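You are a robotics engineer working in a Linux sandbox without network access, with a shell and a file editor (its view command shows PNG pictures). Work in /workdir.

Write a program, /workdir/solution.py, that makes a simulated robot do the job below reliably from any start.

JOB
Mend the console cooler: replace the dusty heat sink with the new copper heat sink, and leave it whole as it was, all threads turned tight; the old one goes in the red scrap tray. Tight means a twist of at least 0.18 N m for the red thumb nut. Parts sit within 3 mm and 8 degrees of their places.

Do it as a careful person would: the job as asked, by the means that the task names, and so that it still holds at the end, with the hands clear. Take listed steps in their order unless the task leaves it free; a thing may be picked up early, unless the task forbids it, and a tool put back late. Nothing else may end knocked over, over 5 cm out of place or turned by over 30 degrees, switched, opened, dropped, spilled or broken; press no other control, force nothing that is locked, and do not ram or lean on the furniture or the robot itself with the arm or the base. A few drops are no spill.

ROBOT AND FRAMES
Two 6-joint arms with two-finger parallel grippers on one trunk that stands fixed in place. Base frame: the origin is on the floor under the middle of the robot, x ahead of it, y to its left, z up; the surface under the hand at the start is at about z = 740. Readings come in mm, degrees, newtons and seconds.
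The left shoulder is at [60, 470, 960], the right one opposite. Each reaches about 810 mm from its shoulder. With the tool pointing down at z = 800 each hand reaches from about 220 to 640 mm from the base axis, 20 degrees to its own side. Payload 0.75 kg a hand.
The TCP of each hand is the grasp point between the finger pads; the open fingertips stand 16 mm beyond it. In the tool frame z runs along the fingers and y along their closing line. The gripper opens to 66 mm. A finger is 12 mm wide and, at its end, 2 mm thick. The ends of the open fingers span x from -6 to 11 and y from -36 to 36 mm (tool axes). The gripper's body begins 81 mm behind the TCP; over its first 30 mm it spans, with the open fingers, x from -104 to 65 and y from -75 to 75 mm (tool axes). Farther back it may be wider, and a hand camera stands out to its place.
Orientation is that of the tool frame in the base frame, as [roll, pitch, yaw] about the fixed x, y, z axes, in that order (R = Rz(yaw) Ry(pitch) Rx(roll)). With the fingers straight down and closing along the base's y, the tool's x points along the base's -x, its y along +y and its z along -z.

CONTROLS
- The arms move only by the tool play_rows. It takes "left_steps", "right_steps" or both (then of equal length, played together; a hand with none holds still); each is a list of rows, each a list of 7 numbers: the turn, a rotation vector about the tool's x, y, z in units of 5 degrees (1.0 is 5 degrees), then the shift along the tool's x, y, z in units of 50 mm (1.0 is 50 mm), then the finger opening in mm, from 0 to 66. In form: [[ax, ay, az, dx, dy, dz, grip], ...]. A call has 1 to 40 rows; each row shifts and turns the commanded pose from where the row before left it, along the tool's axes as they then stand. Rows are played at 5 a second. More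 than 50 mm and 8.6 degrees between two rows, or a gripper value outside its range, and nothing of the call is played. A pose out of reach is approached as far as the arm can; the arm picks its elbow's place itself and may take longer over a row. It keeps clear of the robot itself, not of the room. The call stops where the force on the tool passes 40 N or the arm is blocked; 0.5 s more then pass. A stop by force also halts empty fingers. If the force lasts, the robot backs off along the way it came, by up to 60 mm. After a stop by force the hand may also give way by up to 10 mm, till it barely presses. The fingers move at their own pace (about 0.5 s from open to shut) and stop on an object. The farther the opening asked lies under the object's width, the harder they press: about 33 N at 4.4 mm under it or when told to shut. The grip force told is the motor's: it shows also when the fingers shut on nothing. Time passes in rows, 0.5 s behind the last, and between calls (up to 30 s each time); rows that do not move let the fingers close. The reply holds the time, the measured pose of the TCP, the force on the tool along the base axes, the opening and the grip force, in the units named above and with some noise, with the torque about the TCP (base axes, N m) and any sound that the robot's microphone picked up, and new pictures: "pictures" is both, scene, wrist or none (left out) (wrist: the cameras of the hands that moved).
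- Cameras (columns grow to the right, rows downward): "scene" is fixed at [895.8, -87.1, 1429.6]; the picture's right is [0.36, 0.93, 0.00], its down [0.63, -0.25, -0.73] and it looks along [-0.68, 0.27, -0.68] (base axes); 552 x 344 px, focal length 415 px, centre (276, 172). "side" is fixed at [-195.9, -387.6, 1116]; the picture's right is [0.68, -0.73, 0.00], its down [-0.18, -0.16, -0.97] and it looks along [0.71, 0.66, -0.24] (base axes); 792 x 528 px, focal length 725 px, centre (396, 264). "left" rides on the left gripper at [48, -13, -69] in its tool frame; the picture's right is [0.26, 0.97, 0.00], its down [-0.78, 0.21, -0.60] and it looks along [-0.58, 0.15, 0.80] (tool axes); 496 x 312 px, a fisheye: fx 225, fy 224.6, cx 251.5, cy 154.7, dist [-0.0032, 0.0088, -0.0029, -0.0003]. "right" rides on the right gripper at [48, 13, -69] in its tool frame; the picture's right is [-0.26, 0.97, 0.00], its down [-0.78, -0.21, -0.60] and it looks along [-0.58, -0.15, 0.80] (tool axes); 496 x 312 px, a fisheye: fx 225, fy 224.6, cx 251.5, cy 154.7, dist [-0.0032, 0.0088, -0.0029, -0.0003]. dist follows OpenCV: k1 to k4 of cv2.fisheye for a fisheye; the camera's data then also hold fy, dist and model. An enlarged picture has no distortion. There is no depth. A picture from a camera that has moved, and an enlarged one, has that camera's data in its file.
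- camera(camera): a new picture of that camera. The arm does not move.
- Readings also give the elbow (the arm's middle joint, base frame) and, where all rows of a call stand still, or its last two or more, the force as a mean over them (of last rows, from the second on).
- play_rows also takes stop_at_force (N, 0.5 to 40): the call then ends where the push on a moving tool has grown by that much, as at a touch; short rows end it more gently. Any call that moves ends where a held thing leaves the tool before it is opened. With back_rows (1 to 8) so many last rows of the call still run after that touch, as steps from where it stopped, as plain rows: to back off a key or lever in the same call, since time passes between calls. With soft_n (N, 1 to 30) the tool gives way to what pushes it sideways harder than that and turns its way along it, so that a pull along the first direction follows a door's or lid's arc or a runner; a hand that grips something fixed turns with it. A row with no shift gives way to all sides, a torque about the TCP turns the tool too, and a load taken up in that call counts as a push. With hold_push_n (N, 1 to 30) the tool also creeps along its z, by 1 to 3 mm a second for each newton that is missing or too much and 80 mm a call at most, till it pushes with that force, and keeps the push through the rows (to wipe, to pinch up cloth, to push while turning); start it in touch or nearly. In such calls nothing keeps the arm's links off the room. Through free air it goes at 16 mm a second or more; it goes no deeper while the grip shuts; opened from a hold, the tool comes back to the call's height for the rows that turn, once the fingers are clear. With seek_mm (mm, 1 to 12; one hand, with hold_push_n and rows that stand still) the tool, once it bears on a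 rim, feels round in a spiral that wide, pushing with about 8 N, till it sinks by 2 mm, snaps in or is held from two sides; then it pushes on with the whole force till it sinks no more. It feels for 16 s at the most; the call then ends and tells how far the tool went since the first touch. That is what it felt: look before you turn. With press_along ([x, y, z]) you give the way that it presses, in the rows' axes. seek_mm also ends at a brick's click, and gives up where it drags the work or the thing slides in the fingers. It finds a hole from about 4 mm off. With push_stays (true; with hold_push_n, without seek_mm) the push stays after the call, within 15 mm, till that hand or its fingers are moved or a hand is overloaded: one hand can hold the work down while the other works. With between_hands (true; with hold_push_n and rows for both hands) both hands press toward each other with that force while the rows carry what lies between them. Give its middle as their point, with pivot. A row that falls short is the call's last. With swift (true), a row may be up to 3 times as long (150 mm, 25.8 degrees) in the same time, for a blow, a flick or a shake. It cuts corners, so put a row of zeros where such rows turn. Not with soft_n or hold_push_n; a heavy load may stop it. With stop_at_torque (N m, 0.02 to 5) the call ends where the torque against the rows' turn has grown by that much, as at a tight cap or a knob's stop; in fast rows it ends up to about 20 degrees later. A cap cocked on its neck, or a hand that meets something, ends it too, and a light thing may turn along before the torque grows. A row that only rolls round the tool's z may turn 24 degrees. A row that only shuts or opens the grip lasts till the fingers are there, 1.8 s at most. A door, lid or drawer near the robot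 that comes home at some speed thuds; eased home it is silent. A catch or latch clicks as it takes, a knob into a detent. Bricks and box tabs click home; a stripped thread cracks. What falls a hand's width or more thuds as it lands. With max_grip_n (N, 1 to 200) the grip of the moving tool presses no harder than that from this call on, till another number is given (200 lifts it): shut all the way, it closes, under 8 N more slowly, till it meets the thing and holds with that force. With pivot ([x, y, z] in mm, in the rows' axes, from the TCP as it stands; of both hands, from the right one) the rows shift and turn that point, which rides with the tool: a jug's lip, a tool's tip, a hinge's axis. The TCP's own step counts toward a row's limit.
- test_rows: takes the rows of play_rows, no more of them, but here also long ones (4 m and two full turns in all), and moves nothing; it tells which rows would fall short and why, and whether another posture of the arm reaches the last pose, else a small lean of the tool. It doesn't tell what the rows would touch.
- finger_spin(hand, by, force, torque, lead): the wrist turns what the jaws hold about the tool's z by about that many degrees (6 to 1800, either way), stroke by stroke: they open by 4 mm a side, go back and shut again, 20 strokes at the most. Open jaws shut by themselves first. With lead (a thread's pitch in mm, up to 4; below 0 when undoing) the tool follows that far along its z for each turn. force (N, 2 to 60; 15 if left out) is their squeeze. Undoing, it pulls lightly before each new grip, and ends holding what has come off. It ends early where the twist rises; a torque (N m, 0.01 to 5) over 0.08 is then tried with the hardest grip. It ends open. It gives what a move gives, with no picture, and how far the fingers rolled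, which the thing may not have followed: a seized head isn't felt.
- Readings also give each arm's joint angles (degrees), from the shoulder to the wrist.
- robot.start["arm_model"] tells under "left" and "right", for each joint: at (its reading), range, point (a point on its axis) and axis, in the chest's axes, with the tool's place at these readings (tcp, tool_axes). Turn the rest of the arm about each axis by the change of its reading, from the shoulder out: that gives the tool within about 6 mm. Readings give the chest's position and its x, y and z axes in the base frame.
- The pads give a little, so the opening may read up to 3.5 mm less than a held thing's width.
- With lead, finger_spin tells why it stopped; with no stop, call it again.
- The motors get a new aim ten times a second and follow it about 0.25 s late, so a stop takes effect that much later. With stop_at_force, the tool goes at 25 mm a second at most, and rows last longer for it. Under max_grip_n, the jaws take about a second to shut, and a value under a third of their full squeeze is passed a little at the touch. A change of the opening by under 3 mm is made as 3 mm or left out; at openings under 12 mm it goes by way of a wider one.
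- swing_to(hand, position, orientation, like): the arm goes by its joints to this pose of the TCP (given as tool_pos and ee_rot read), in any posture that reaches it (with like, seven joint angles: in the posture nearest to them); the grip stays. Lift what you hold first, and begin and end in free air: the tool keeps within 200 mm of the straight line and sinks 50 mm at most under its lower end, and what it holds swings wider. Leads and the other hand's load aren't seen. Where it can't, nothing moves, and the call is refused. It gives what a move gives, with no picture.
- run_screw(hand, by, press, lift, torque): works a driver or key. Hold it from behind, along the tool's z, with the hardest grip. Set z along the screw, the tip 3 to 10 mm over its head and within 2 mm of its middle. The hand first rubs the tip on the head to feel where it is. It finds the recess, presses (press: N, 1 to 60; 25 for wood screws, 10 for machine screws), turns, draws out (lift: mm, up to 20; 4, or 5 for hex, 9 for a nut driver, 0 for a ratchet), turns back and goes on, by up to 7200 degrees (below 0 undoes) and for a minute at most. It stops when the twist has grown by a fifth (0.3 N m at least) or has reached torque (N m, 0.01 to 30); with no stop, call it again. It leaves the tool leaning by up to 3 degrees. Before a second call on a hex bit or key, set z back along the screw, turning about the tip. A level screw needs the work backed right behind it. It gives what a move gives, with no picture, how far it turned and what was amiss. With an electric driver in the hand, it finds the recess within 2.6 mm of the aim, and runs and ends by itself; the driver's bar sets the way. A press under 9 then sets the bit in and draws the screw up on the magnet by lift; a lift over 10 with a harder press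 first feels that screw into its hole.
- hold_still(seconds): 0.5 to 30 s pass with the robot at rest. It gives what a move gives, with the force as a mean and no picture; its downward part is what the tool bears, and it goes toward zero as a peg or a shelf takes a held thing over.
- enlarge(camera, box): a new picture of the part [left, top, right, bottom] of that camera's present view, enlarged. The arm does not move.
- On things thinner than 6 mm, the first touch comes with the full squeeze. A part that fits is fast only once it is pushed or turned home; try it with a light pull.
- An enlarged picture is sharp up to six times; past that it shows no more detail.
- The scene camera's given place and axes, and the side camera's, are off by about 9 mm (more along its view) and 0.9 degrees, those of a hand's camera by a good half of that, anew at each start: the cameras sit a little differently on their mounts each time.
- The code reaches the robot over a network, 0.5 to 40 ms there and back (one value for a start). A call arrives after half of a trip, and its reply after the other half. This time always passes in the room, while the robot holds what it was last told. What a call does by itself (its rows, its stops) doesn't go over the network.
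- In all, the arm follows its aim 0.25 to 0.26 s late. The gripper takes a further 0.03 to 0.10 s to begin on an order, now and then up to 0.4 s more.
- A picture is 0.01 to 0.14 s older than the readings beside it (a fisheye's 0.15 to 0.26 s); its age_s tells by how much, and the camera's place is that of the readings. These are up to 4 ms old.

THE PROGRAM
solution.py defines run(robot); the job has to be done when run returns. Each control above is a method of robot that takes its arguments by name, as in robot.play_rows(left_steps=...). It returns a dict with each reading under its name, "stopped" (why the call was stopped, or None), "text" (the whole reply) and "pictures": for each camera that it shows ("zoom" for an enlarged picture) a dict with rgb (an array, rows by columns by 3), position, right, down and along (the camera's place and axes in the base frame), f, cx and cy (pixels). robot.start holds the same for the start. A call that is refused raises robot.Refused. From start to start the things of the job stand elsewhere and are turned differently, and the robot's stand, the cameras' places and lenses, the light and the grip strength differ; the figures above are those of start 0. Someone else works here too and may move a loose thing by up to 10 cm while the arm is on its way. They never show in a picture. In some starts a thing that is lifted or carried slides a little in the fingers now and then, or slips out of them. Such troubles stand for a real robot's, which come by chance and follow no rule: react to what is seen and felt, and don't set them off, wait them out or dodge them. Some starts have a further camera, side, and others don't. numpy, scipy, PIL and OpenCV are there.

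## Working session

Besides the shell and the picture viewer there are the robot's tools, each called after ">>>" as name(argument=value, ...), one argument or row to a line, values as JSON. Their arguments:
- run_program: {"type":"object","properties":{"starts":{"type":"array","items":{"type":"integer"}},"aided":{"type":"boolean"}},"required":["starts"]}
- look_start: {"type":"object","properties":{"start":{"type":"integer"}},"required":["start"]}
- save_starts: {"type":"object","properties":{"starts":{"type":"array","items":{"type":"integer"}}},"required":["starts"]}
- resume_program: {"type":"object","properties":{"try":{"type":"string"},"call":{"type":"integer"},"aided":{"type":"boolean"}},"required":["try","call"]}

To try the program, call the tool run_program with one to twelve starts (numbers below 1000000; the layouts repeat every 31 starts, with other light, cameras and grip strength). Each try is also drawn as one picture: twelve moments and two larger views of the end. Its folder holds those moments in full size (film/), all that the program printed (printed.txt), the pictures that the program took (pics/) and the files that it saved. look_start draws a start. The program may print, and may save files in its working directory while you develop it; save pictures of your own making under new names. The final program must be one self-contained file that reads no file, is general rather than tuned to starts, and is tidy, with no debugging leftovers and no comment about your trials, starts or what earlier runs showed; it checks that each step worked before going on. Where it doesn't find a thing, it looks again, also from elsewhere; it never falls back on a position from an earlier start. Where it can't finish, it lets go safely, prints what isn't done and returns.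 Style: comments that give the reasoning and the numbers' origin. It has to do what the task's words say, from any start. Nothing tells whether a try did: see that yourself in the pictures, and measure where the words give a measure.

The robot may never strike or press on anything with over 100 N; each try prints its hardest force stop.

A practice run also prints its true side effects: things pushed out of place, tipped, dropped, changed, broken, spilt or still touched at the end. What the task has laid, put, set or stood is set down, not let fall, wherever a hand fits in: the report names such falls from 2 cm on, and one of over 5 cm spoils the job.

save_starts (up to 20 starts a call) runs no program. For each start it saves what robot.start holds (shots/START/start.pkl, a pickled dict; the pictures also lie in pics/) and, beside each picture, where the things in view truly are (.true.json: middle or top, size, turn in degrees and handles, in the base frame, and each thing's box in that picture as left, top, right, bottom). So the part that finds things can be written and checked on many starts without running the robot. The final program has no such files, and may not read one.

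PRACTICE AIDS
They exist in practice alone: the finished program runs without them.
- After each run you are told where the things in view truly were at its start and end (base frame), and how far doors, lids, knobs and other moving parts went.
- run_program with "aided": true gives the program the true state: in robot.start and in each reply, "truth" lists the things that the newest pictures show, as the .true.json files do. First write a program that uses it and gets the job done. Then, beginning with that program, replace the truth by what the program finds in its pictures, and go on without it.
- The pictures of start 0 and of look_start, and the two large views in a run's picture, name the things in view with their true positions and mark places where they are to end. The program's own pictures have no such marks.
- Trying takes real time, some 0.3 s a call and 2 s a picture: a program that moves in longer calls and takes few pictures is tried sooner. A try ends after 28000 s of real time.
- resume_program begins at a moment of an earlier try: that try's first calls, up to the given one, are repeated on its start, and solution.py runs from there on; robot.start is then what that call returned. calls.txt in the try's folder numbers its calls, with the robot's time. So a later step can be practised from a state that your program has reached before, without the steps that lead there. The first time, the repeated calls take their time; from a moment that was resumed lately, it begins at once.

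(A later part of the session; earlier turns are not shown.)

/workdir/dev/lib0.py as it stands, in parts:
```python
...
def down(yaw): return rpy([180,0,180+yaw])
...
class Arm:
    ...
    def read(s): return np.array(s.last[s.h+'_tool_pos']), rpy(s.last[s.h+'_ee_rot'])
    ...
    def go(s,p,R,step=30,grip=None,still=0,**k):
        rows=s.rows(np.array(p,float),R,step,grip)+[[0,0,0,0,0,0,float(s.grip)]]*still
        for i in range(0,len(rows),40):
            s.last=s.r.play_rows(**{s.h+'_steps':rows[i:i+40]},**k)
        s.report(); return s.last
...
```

View /workdir/runs/003_start0/pics/001_zoom.png

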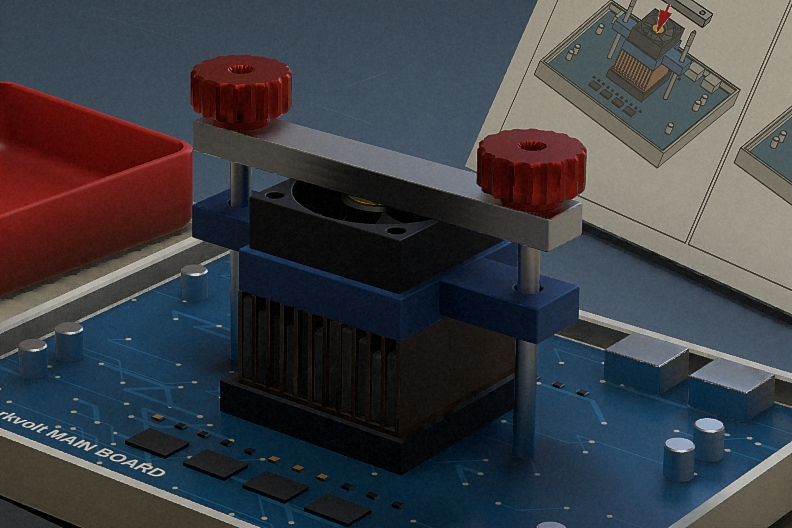

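View /workdir/runs/003_start0/pics/002_zoom.png

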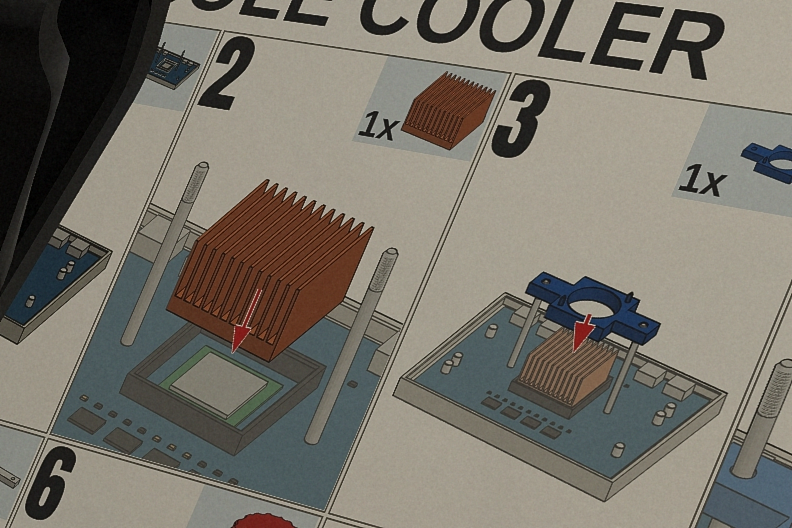

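View /workdir/runs/003_start0/pics/003_zoom.png

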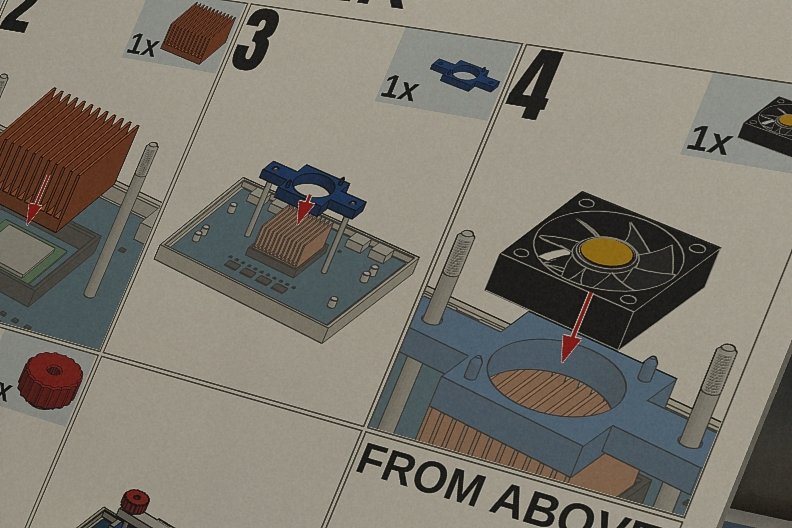

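View /workdir/runs/003_start0/pics/004_zoom.png

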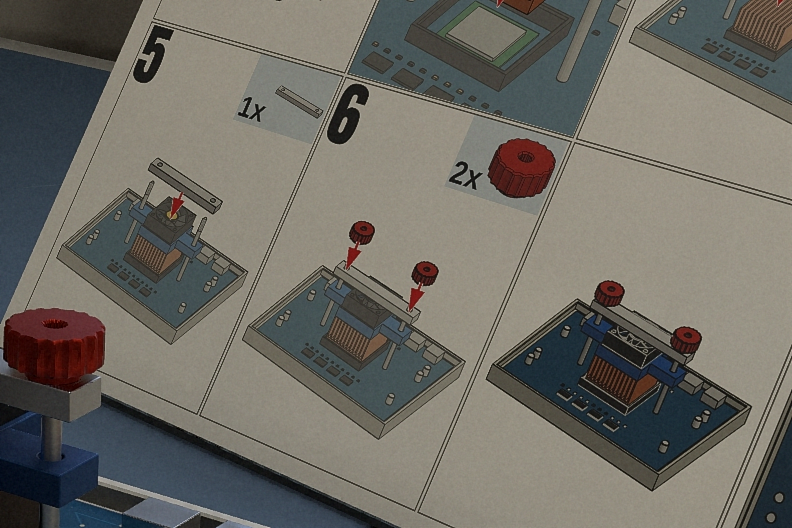

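View /workdir/runs/003_start0/film.png

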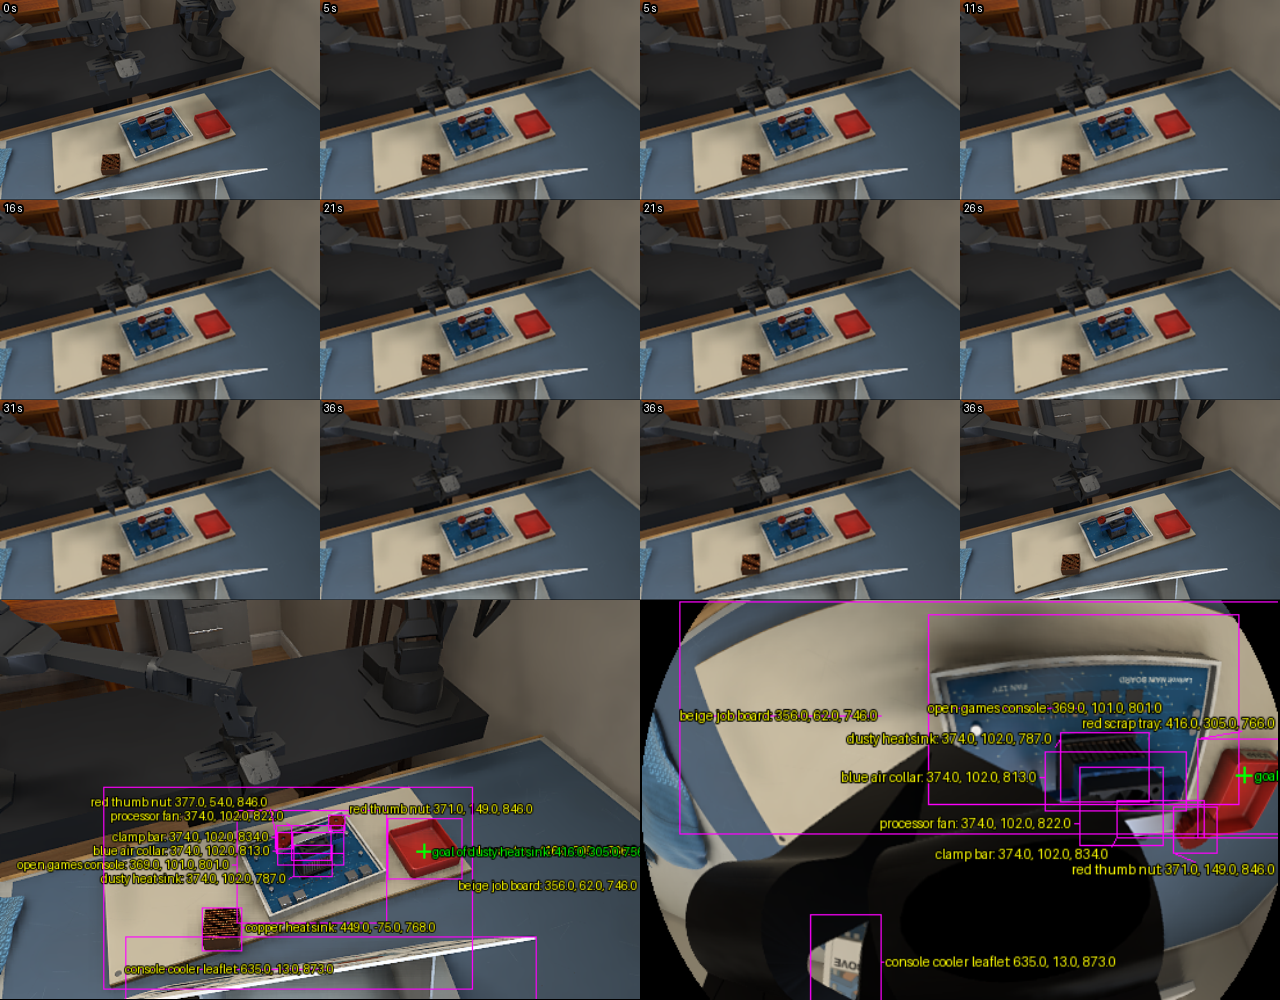

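```bash
cd /workdir; cat > dev/mont.py <<'E'
import sys
from PIL import Image, ImageDraw
def mont(files,cols=3,out='/tmp/m.png',scale=1):
    ims=[Image.open(f).convert('RGB') for f in files]
    w=max(i.width for i in ims);h=max(i.height for i in ims)
    W=Image.new('RGB',(w*cols,h*((len(ims)+cols-1)//cols)))
    for k,i in enumerate(ims):
        ImageDraw.Draw(i).text((3,3),files[k].split('/')[-1],fill=(255,255,0))
        W.paste(i,(w*(k%cols),h*(k//cols)))
    if scale!=1: W=W.resize((int(W.width*scale),int(W.height*scale)),Image.LANCZOS)
    W.save(out)
if __name__=='__main__':
    mont(sys.argv[2:],int(sys.argv[1]))
E
cd runs/003_start0/pics; ls; python3 ../../../dev/mont.py 3 007_right.png 008_zoom.png 009_right.png 010_zoom.png 011_zoom.png 057_right.png 058_zoom.png 059_right.png 060_zoom.png; for f in 008 010 011 058 060; do cat ${f}_zoom.json; echo; done; cat ../calls.txt | head -20
```

```text
000_left.json
000_left.png
000_right.json
000_right.png
000_scene.json
000_scene.png
000_side.json
000_side.png
001_zoom.json
001_zoom.png
002_zoom.json
002_zoom.png
003_zoom.json
003_zoom.png
004_zoom.json
004_zoom.png
005_zoom.json
005_zoom.png
007_right.json
007_right.png
008_zoom.json
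008_zoom.png
009_right.json
009_right.png
010_zoom.json
010_zoom.png
011_zoom.json
011_zoom.png
057_right.json
057_right.png
058_zoom.json
058_zoom.png
059_right.json
059_right.png
061_zoom.json
061_zoom.png
{"position": [307.0, 20.5, 1054.9], "right": [0.2523, 0.9676, -0.0093], "down": [0.7784, -0.1972, 0.596], "along": [0.5749, -0.1576, -0.8029], "f": 427.6, "cx": 252.3, "cy": 468.1, "age_s": 0.16}
{"position": [306.4, 18.3, 962.3], "right": [0.1921, 0.9808, -0.0315], "down": [0.7978, -0.1375, 0.5869], "along": [0.5714, -0.1379, -0.809], "f": 307.6, "cx": 251.6, "cy": 389.8, "age_s": 0.18}
{"position": [306.4, 18.3, 962.3], "right": [0.192, 0.9809, -0.0315], "down": [0.7979, -0.1374, 0.5869], "along": [0.5714, -0.1378, -0.809], "f": 115.7, "cx": 247.8, "cy": 247.8, "age_s": 0.186}
{"position": [251.5, 16.8, 961.3], "right": [0.1789, 0.9833, -0.0339], "down": [0.7982, -0.1249, 0.5893], "along": [0.5752, -0.1325, -0.8072], "f": 340.9, "cx": 251.6, "cy": 315.6, "age_s": 0.18}

1 0.0 s enlarge
2 0.1 s enlarge
3 0.1 s enlarge
4 0.1 s enlarge
5 0.2 s enlarge
6 2.3 s play_rows
7 3.2 s play_rows
8 3.2 s enlarge
9 4.5 s play_rows
10 4.5 s enlarge
11 4.5 s enlarge
12 5.3 s play_rows
13 6.0 s play_rows
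14 6.8 s play_rows
15 7.5 s play_rows
16 8.2 s play_rows
17 9.1 s play_rows
18 9.9 s play_rows
19 10.6 s play_rows
20 11.3 s play_rowsTraceback (most recent call last):
  File "/workdir/runs/003_start0/pics/../../../dev/mont.py", line 13, in <module>
    mont(sys.argv[2:],int(sys.argv[1]))
    ~~~~^^^^^^^^^^^^^^^^^^^^^^^^^^^^^^^
  File "/workdir/runs/003_start0/pics/../../../dev/mont.py", line 4, in mont
    ims=[Image.open(f).convert('RGB') for f in files]
         ~~~~~~~~~~^^^
    fp = builtins.open(filename, "rb")
FileNotFoundError: [Errno 2] No such file or directory: '060_zoom.png'
cat: 060_zoom.json: No such file or directory
```

View /tmp/m.png

```text
The path /tmp/m.png does not exist. Please provide a valid path.
```

```bash
cd /workdir/runs/003_start0/pics; python3 ../../../dev/mont.py 3 007_right.png 008_zoom.png 009_right.png 010_zoom.png 011_zoom.png 057_right.png 058_zoom.png 059_right.png 061_zoom.png; cat 061_zoom.json; tail -8 ../calls.txt
```

```text
{"position": [251.8, 16.4, 961.2], "right": [0.1841, 0.9824, -0.0325], "down": [0.7972, -0.1298, 0.5896], "along": [0.575, -0.1345, -0.807], "f": 792.3, "cx": 233.7, "cy": 382.4, "age_s": 0.188}47 31.1 s play_rows
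48 31.9 s play_rows
49 32.6 s play_rows
50 33.3 s play_rows
51 34.3 s play_rows
52 34.3 s enlarge
53 36.2 s play_rows
54 36.3 s enlarge
```

View /tmp/m.png

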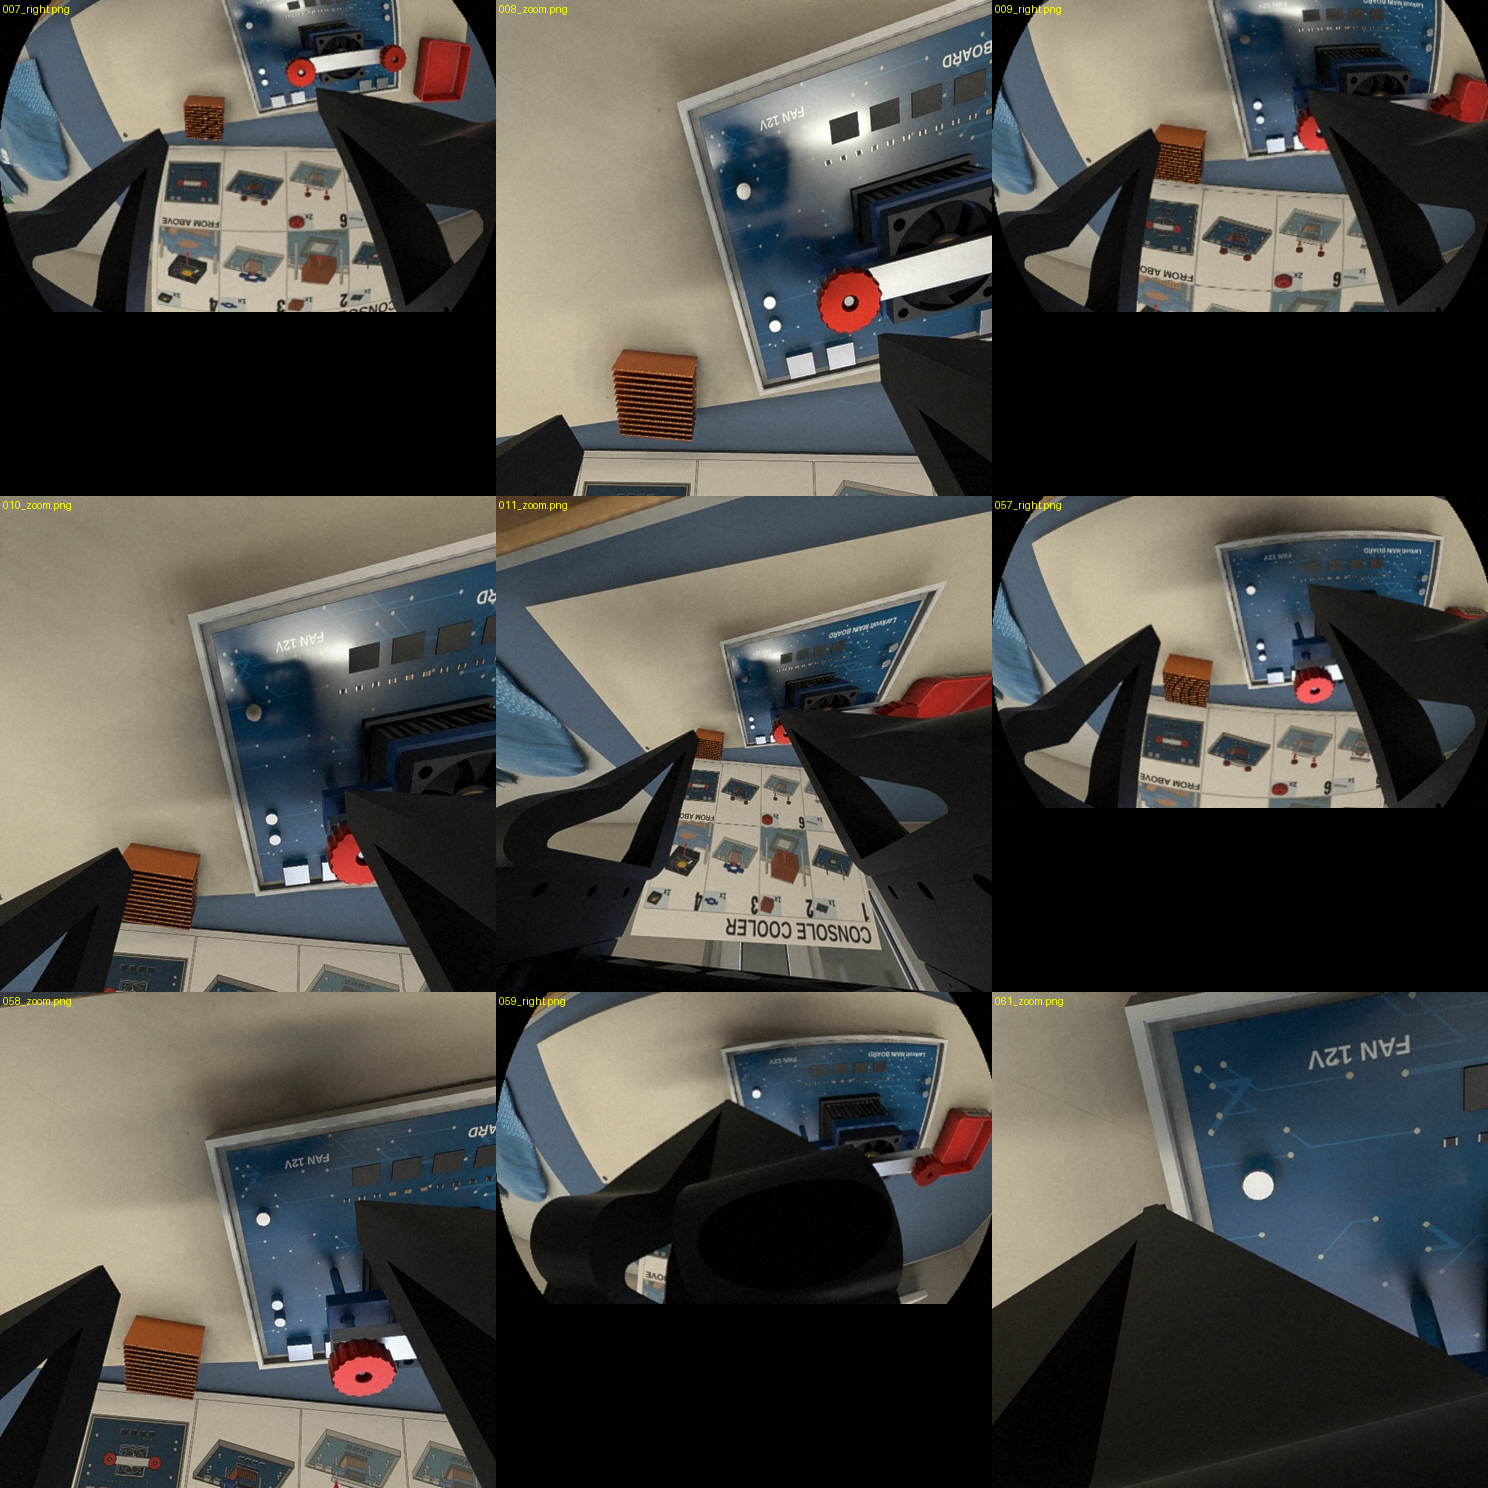

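```bash
cd /workdir; cat > dev/truth.py <<'E'
import json,pickle,glob,numpy as np
def truth(s):
    T={}; seen=[]
    for f in sorted(glob.glob(f'/workdir/shots/{s}/pics/*.true.json')):
        for t in json.load(open(f))['things']:
            k=(t['name'],tuple(t.get('centre',t.get('top'))))
            if k not in seen:
                seen.append(k); T.setdefault(t['name'],[]).append(t)
    return T
def start(s): return pickle.load(open(f'/workdir/shots/{s}/start.pkl','rb'))
E
cat > dev/reach.py <<'E'
from truth import *
S={'L':np.array([60,470]),'R':np.array([60,-470])}
for s in range(31):
    T=truth(s)
    d=lambda p:'L%3d R%3d'%tuple(np.linalg.norm(np.array(p[:2])-S[h]) for h in 'LR')
    c=T['clamp bar'][0]; b=T['beige job board'][0]
    a=np.radians(b['yaw']); R=np.array([[np.cos(a),-np.sin(a)],[np.sin(a),np.cos(a)]])
    rel=lambda t:(np.round(R.T@(np.array(t['centre'][:2])-b['centre'][:2])).astype(int).tolist(),int((t['yaw']-b['yaw']+180)%360-180))
    print('%2d'%s,'yaw%5d'%c['yaw'],'ctr',d(c['centre']),'| nuts',[d(n['centre']) for n in T['red thumb nut']],'| cu',d(T['copper heat sink'][0]['centre']),'| tray',d(T['red scrap tray'][0]['centre']),'rel',rel(c),rel(T['copper heat sink'][0]),rel(T['red scrap tray'][0]),rel(T['console cooler leaflet'][0]) if 'console cooler leaflet' in T else None)
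E
cd dev; python3 reach.py
```

```text
 0 yaw  -86 ctr L483 R652 | nuts ['L446 R692', 'L523 R612'] | cu L669 R554 | tray L392 R852 rel ([-40, 17], 5) ([135, 95], 74) ([-244, 56], 0) ([44, 280], -11)
 1 yaw -140 ctr L679 R484 | nuts ['L672 R531', 'L690 R436'] | cu L822 R274 | tray L698 R690 rel ([-37, 21], -2) ([175, 98], 64) ([-244, 53], 0) ([31, 293], 8)
 2 yaw  -91 ctr L559 R555 | nuts ['L519 R597', 'L599 R514'] | cu L724 R451 | tray L456 R813 rel ([7, -14], 5) ([171, 41], 106) ([-245, 55], 0) ([-37, 300], 3)
 3 yaw -146 ctr L735 R482 | nuts ['L733 R529', 'L740 R434'] | cu L906 R271 | tray L797 R701 rel ([-30, -13], -6) ([205, 95], -95) ([-245, 54], 0) ([4, 306], -4)
 4 yaw  -79 ctr L520 R618 | nuts ['L478 R654', 'L563 R583'] | cu L703 R536 | tray L429 R827 rel ([-37, -2], 11) ([132, 76], -87) ([-244, 56], 0) ([-66, 261], -2)
 5 yaw -133 ctr L672 R454 | nuts ['L657 R502', 'L690 R405'] | cu L925 R216 | tray L695 R634 rel ([-67, -6], 0) ([213, 133], 171) ([-245, 56], 0) ([18, 335], -14)
 6 yaw -142 ctr L699 R427 | nuts ['L690 R474', 'L711 R379'] | cu L881 R222 | tray L704 R688 rel ([15, 12], -6) ([236, 110], 18) ([-246, 54], 0) ([-53, 334], 12)
 7 yaw -125 ctr L684 R473 | nuts ['L664 R520', 'L706 R426'] | cu L794 R298 | tray L690 R678 rel ([-43, 13], 7) ([137, 49], 36) ([-245, 57], 0) ([-45, 289], -7)
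 8 yaw -124 ctr L716 R431 | nuts ['L693 R478', 'L742 R385'] | cu L951 R233 | tray L731 R683 rel ([1, -11], 8) ([262, 115], 15) ([-245, 55], 0) ([-35, 294], 9)
 9 yaw  -82 ctr L516 R624 | nuts ['L475 R662', 'L558 R587'] | cu L712 R561 | tray L410 R807 rel ([-58, 7], 3) ([119, 95], 19) ([-245, 54], 0) ([31, 289], 0)
10 yaw -135 ctr L683 R468 | nuts ['L671 R516', 'L698 R420'] | cu L794 R296 | tray L704 R660 rel ([-50, 20], 4) ([120, 80], -75) ([-244, 56], 0) ([-36, 294], -2)
11 yaw -105 ctr L561 R571 | nuts ['L531 R617', 'L594 R527'] | cu L830 R490 | tray L454 R829 rel ([12, -7], -10) ([246, 130], -145) ([-245, 55], 0) ([-37, 267], 5)
12 yaw  -90 ctr L497 R604 | nuts ['L458 R647', 'L537 R563'] | cu L782 R464 | tray L420 R830 rel ([-28, -11], 5) ([236, 112], -16) ([-245, 55], 0) ([-95, 303], 3)
13 yaw  -94 ctr L479 R651 | nuts ['L446 R694', 'L515 R607'] | cu L614 R520 | tray L407 R851 rel ([-50, -1], -2) ([110, 13], -124) ([-246, 52], 0) ([-60, 306], -7)
14 yaw -102 ctr L520 R601 | nuts ['L489 R646', 'L554 R555'] | cu L714 R511 | tray L411 R815 rel ([-31, -3], -14) ([152, 70], -27) ([-245, 56], 0) None
15 yaw  -88 ctr L494 R628 | nuts ['L456 R669', 'L533 R587'] | cu L703 R509 | tray L428 R833 rel ([-46, -2], 8) ([150, 90], -88) ([-245, 54], 0) ([-64, 268], 4)
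16 yaw  -87 ctr L539 R601 | nuts ['L500 R642', 'L579 R563'] | cu L735 R529 | tray L396 R803 rel ([-25, 21], -3) ([160, 92], 84) ([-244, 57], 0) ([-48, 290], -11)
17 yaw -133 ctr L680 R450 | nuts ['L664 R498', 'L699 R401'] | cu L766 R281 | tray L706 R656 rel ([-40, -4], 2) ([129, 13], 98) ([-245, 57], 0) ([6, 320], -17)
18 yaw  -86 ctr L574 R662 | nuts ['L538 R699', 'L612 R627'] | cu L790 R565 | tray L487 R896 rel ([-2, 1], 5) ([217, 79], -5) ([-246, 54], 0) None
19 yaw  -97 ctr L507 R647 | nuts ['L477 R691', 'L541 R603'] | cu L827 R533 | tray L431 R857 rel ([-39, -7], -7) ([260, 129], 172) ([-245, 54], 0) ([-55, 269], -8)
20 yaw  -94 ctr L542 R585 | nuts ['L505 R628', 'L579 R543'] | cu L745 R472 | tray L428 R778 rel ([-45, 22], -2) ([156, 89], -146) ([-245, 55], 0) ([-19, 281], -5)
21 yaw  -94 ctr L544 R585 | nuts ['L507 R628', 'L581 R543'] | cu L683 R438 | tray L422 R796 rel ([-26, 16], -3) ([145, 2], -107) ([-245, 55], 0) ([14, 280], -6)
22 yaw  -87 ctr L535 R582 | nuts ['L494 R622', 'L577 R543'] | cu L767 R496 | tray L406 R832 rel ([8, -5], 2) ([220, 93], 151) ([-244, 57], 0) ([-64, 297], -4)
23 yaw  -87 ctr L537 R598 | nuts ['L497 R638', 'L577 R559'] | cu L801 R497 | tray L439 R867 rel ([23, -8], 8) ([260, 119], 16) ([-245, 55], 0) ([-64, 306], 13)
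24 yaw  -89 ctr L499 R615 | nuts ['L461 R657', 'L539 R574'] | cu L698 R559 | tray L400 R855 rel ([-8, -6], 2) ([152, 112], 170) ([-244, 57], 0) ([-42, 295], -4)
25 yaw -138 ctr L673 R445 | nuts ['L662 R492', 'L689 R397'] | cu L933 R185 | tray L701 R643 rel ([-49, -14], -4) ([250, 121], -86) ([-246, 53], 0) ([-20, 312], 0)
26 yaw  -84 ctr L502 R622 | nuts ['L462 R661', 'L543 R583'] | cu L708 R548 | tray L413 R888 rel ([16, -17], 8) ([191, 94], 78) ([-244, 57], 0) ([33, 305], 19)
27 yaw  -94 ctr L573 R530 | nuts ['L533 R572', 'L613 R488'] | cu L791 R458 | tray L409 R784 rel ([17, 1], -5) ([215, 93], 86) ([-245, 54], 0) ([20, 295], 0)
28 yaw  -94 ctr L542 R590 | nuts ['L506 R633', 'L580 R548'] | cu L748 R553 | tray L413 R828 rel ([-4, -12], -8) ([168, 100], -117) ([-245, 53], 0) ([-48, 296], -9)
29 yaw  -97 ctr L546 R585 | nuts ['L511 R629', 'L583 R543'] | cu L730 R509 | tray L406 R829 rel ([5, -6], -11) ([180, 60], 0) ([-246, 54], 0) ([-53, 305], -11)
30 yaw -114 ctr L687 R492 | nuts ['L660 R537', 'L716 R448'] | cu L843 R329 | tray L680 R745 rel ([3, 6], 12) ([196, 78], -155) ([-245, 56], 0) ([90, 315], -7)
```

```bash
cd /workdir; cat > dev/kin.py <<'E'
import numpy as np
from scipy.spatial.transform import Rotation as Rot
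def Rx(a): c,s=np.cos(np.radians(a)),np.sin(np.radians(a)); return np.array([[1,0,0],[0,c,-s],[0,s,c]])
def Ry(a): c,s=np.cos(np.radians(a)),np.sin(np.radians(a)); return np.array([[c,0,s],[0,1,0],[-s,0,c]])
def Rz(a): c,s=np.cos(np.radians(a)),np.sin(np.radians(a)); return np.array([[c,-s,0],[s,c,0],[0,0,1]])
SH={'left':np.array([60,470,960.]),'right':np.array([60,-470,960.])}
CT=np.array([[0,0,1.],[0,1,0],[-1,0,0]])
HAND=199.7
def fk(h,q):
    "q: azimuth, shoulder, elbow, forearm roll, wrist pitch, tool roll (right-handed)"
    R=Rz(q[0])@Ry(q[1]); p=SH[h]+R@[59.55,0,300]
    R=R@Ry(q[2]-90); p=p+R@[300,0,0]
    R=R@Rx(q[3])@Ry(q[4])@Rx(q[5])
    return p+R@[HAND,0,0], R@CT
def ik(h,p,R):
    w=p-HAND*R[:,2]-SH[h]
    a=np.degrees(np.arctan2(w[1],w[0])); r=np.hypot(w[0],w[1]); d=np.linalg.norm(w)
    U=np.hypot(59.55,300); off=np.degrees(np.arctan2(59.55,300))
    bend=np.degrees(np.arccos(np.clip((d*d-U*U-300**2)/(2*U*300),-1,1)))
    lift=np.degrees(np.arccos(np.clip((d*d+U*U-300**2)/(2*U*d),-1,1)))
    q2=np.degrees(np.arctan2(r,w[2]))-lift-off; q4=bend+off
    M=(Rz(a)@Ry(q2+q4-90)).T@R@CT.T
    e=Rot.from_matrix(M).as_euler('XYX',degrees=True)
    return np.array([a,q2,q4,*e])
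def qread(h,j):
    s=1 if h=='right' else -1
    return np.array([s*j[0],j[1],j[3],s*j[4],j[5],s*j[6]])
if __name__=='__main__':
    from truth import *
    np.set_printoptions(precision=2,suppress=True)
    for s in range(6):
        st=start(s)
        for h in SH:
            m=st['arm_model'][h]; q=qread(h,m['at']); p,R=fk(h,q)
            Rr=Rot.from_euler('xyz',st[h+'_ee_rot'],degrees=True).as_matrix()
            print(h,p-st[h+'_tool_pos'],p-m['tcp']-[0,0,960],np.degrees(Rot.from_matrix(R@Rr.T).as_rotvec()),ik(h,np.array(st[h+'_tool_pos']),Rr)-q)
E
cd dev; python3 kin.py
cd ..; sed '/^if __name__/,$d' dev/kin.py > solution.py; cat dev/lib0.py >> solution.py; cat >> solution.py <<'E'
def run(robot):
    log=[]
    A=Arm(robot,'right'); L=Arm(robot,'left')
    A.go([300,-300,1000],down(0))
    def shot(tag,boxes=([0,0,496,312],)):
        for b in boxes:
            r=robot.enlarge(camera='left',box=list(b)); r['tag']=tag; r['read']={k:v for k,v in L.last.items() if k!='pictures'}; log.append(r)
    # views of the console
    for p,yaw in (([400,90,980],4),([400,90,980],-41),([400,90,980],-86),([380,102,930],-86),([400,102,930],4),([380,102,930],94)):
        L.go(p,down(yaw),still=2)
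        shot('view',([110,0,390,170],))
    L.go([374,102,920],down(-86),still=2)
    q0=ik('left',L.cp,L.cR); print('q0',q0)
    steps=[]
    for j in range(6):
        q=q0.copy()
        amp=0.25 if j<3 else 0.5
        for d in [1]*6+[-1]*12+[1]*8+[-2]:
            q[j]+=d*amp
            p,R=fk('left',q)
            rows=L.rows(p,R)
            L.last=robot.play_rows(left_steps=rows)
            qm=ik('left',*L.read())
            steps.append((j,q.copy(),qm,L.last['left_force'],L.last['left_wrist_torque'],L.last['left_joint angles']))
    pickle.dump((log,steps),open('log.pkl','wb'))
    print('done')
E
```

```text
left [ 0.03 -0.02 -0.08] [-0.07 -0.02  0.02] [-0.05  0.03 -0.03] [-0.03  0.   -0.02  0.05  0.03 -0.06]
right [-0.14 -0.13  0.07] [-0.14 -0.03  0.07] [ 0.02 -0.    0.03] [-0.    0.15 -0.27 -0.01  0.14  0.03]
left [-0.29  0.07  0.24] [-0.09 -0.03  0.14] [-0.05  0.   -0.04] [ 0.01  0.09 -0.1   0.03  0.05 -0.04]
right [ 0.06 -0.03  0.01] [-0.04 -0.03  0.01] [-0.05  0.09  0.07] [ 0.02 -0.07  0.08 -0.02 -0.11  0.09]
left [-0.05 -0.14  0.02] [-0.05 -0.04  0.02] [ 0.01  0.09 -0.01] [-0.01 -0.06  0.09  0.06 -0.09 -0.02]
right [-0.22  0.26  0.06] [-0.12  0.06  0.06] [0.04 0.07 0.  ] [-0.01 -0.02  0.05 -0.08 -0.03 -0.01]
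left [-0.01  0.17  0.1 ] [-0.01  0.07  0.1 ] [ 0.04  0.09 -0.08] [-0.03 -0.07  0.15  0.06 -0.16 -0.09]
right [ 0.08 -0.03  0.19] [-0.12 -0.03  0.09] [0.05 0.01 0.04] [ 0.03 -0.    0.04 -0.04 -0.02  0.07]
left [-0.05 -0.04  0.05] [-0.05 -0.04  0.05] [-0.05  0.05 -0.06] [-0.03 -0.    0.01  0.07 -0.02 -0.09]
right [-0.11  0.03  0.25] [-0.11  0.03  0.05] [0.04 0.07 0.03] [ 0.02 -0.01  0.06 -0.09 -0.06  0.04]
left [0.15 0.17 0.02] [-0.05 -0.03  0.02] [-0.01  0.08 -0.05] [-0.05 -0.03  0.07  0.07 -0.07 -0.08]
right [-0.  0. -0.] [-0.1  0.  -0. ] [-0.01  0.09  0.01] [ 0.02 -0.05  0.06 -0.03 -0.09  0.03]
```

>>> run_program(
  starts=[0],
)

```text
start 0: the program ran to its end; ended at 143 s after 176 calls; force stops 0; side effects: none; picture: runs/004_start0/film.png
truly, at the start (base frame, mm): open games console middle [369.0, 101.0, 801.0], turned -86.0 degrees; copper heat sink middle [449.0, -75.0, 768.0], turned -17.0 degrees; blue air collar middle [374.0, 102.0, 813.0], turned -86.0 degrees; processor fan middle [374.0, 102.0, 822.0], turned -86.0 degrees; clamp bar middle [374.0, 102.0, 834.0], turned -86.0 degrees; red thumb nut middle [371.0, 149.0, 846.0], turned -86.0 degrees; red thumb nut middle [377.0, 54.0, 846.0], turned -86.0 degrees; dusty heat sink middle [374.0, 102.0, 787.0], turned -86.0 degrees; scrap tray top [416.0, 305.0, 756.0], turned -91.0 degrees; beige job board middle [356.0, 62.0, 746.0], turned -91.0 degrees; console cooler leaflet middle [635.0, 13.0, 873.0], turned -102.0 degrees; red scrap tray middle [416.0, 305.0, 766.0], turned -91.0 degrees
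truly, at the end (base frame, mm): open games console middle [369.0, 101.0, 801.0], turned -86.0 degrees; copper heat sink middle [449.0, -75.0, 768.0], turned -17.0 degrees; blue air collar middle [374.0, 102.0, 813.0], turned -86.0 degrees; processor fan middle [374.0, 102.0, 822.0], turned -86.0 degrees; clamp bar middle [374.0, 102.0, 834.0], turned -86.0 degrees; red thumb nut middle [371.0, 149.0, 846.0], turned -86.0 degrees; red thumb nut middle [377.0, 54.0, 846.0], turned -86.0 degrees; dusty heat sink middle [374.0, 102.0, 787.0], turned -86.0 degrees; scrap tray top [416.0, 305.0, 756.0], turned -91.0 degrees; beige job board middle [356.0, 62.0, 746.0], turned -91.0 degrees; red scrap tray middle [416.0, 305.0, 766.0], turned -91.0 degrees; console cooler leaflet middle [635.0, 13.0, 873.0], turned -102.0 degrees
 t 2.8 cmd [ 300. -300. 1000.] read-cmd [ 1.4  1.6 -0.5] rot [ 0.5 -0.  -0.2] F [5.3, 4.4, 1.1] T [0.09, -0.25, 0.01] open 66.0 0.0 stop None
 t 5.3 cmd [400.  90. 980.] read-cmd [ 2.4  2.4 -0.5] rot [ 0.1   0.01 -0.3 ] F [-9.5, 10.7, -5.0] T [-0.24, -0.06, 0.0] open 66.0 0.1 stop None
 t 7.5 cmd [400.  90. 980.] read-cmd [ 2.1  2.1 -0.4] rot [0.14 0.01 0.4 ] F [-5.0, 5.5, -1.2] T [-0.1, -0.05, 0.0] open 66.0 0.1 stop None
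 t 9.6 cmd [400.  90. 980.] read-cmd [ 1.6  1.8 -0.4] rot [0.09 0.11 0.5 ] F [-4.2, 5.7, -1.6] T [-0.07, -0.07, 0.0] open 66.0 0.1 stop None
 t 11.0 cmd [380. 102. 930.] read-cmd [ 1.3 -2.  -7.1] rot [0.85 0.76 0.11] F [9.8, -10.9, 0.7] T [0.18, 0.19, -0.01] open 66.0 0.2 stop None
 t 14.3 cmd [400. 102. 930.] read-cmd [-1.8 -1.   1.4] rot [ 0.11 -0.09 -0.2 ] F [-8.2, 9.8, -2.7] T [-0.19, -0.12, 0.01] open 66.0 0.1 stop None
 t 17.7 cmd [380. 102. 930.] read-cmd [ 2.5  0.  -9.6] rot [ 0.76  0.55 -0.1 ] F [9.1, -10.1, -0.7] T [0.07, 0.13, 0.0] open 66.0 0.0 stop None
 t 23.3 cmd [374. 102. 920.] read-cmd [ 1.8  0.5 -6.8] rot [0.77 0.46 0.4 ] F [7.4, -7.8, -0.6] T [0.1, 0.12, -0.01] open 66.0 0.1 stop None
q0 [-49.53  28.09  76.77   0.    75.14  36.47]
done
```

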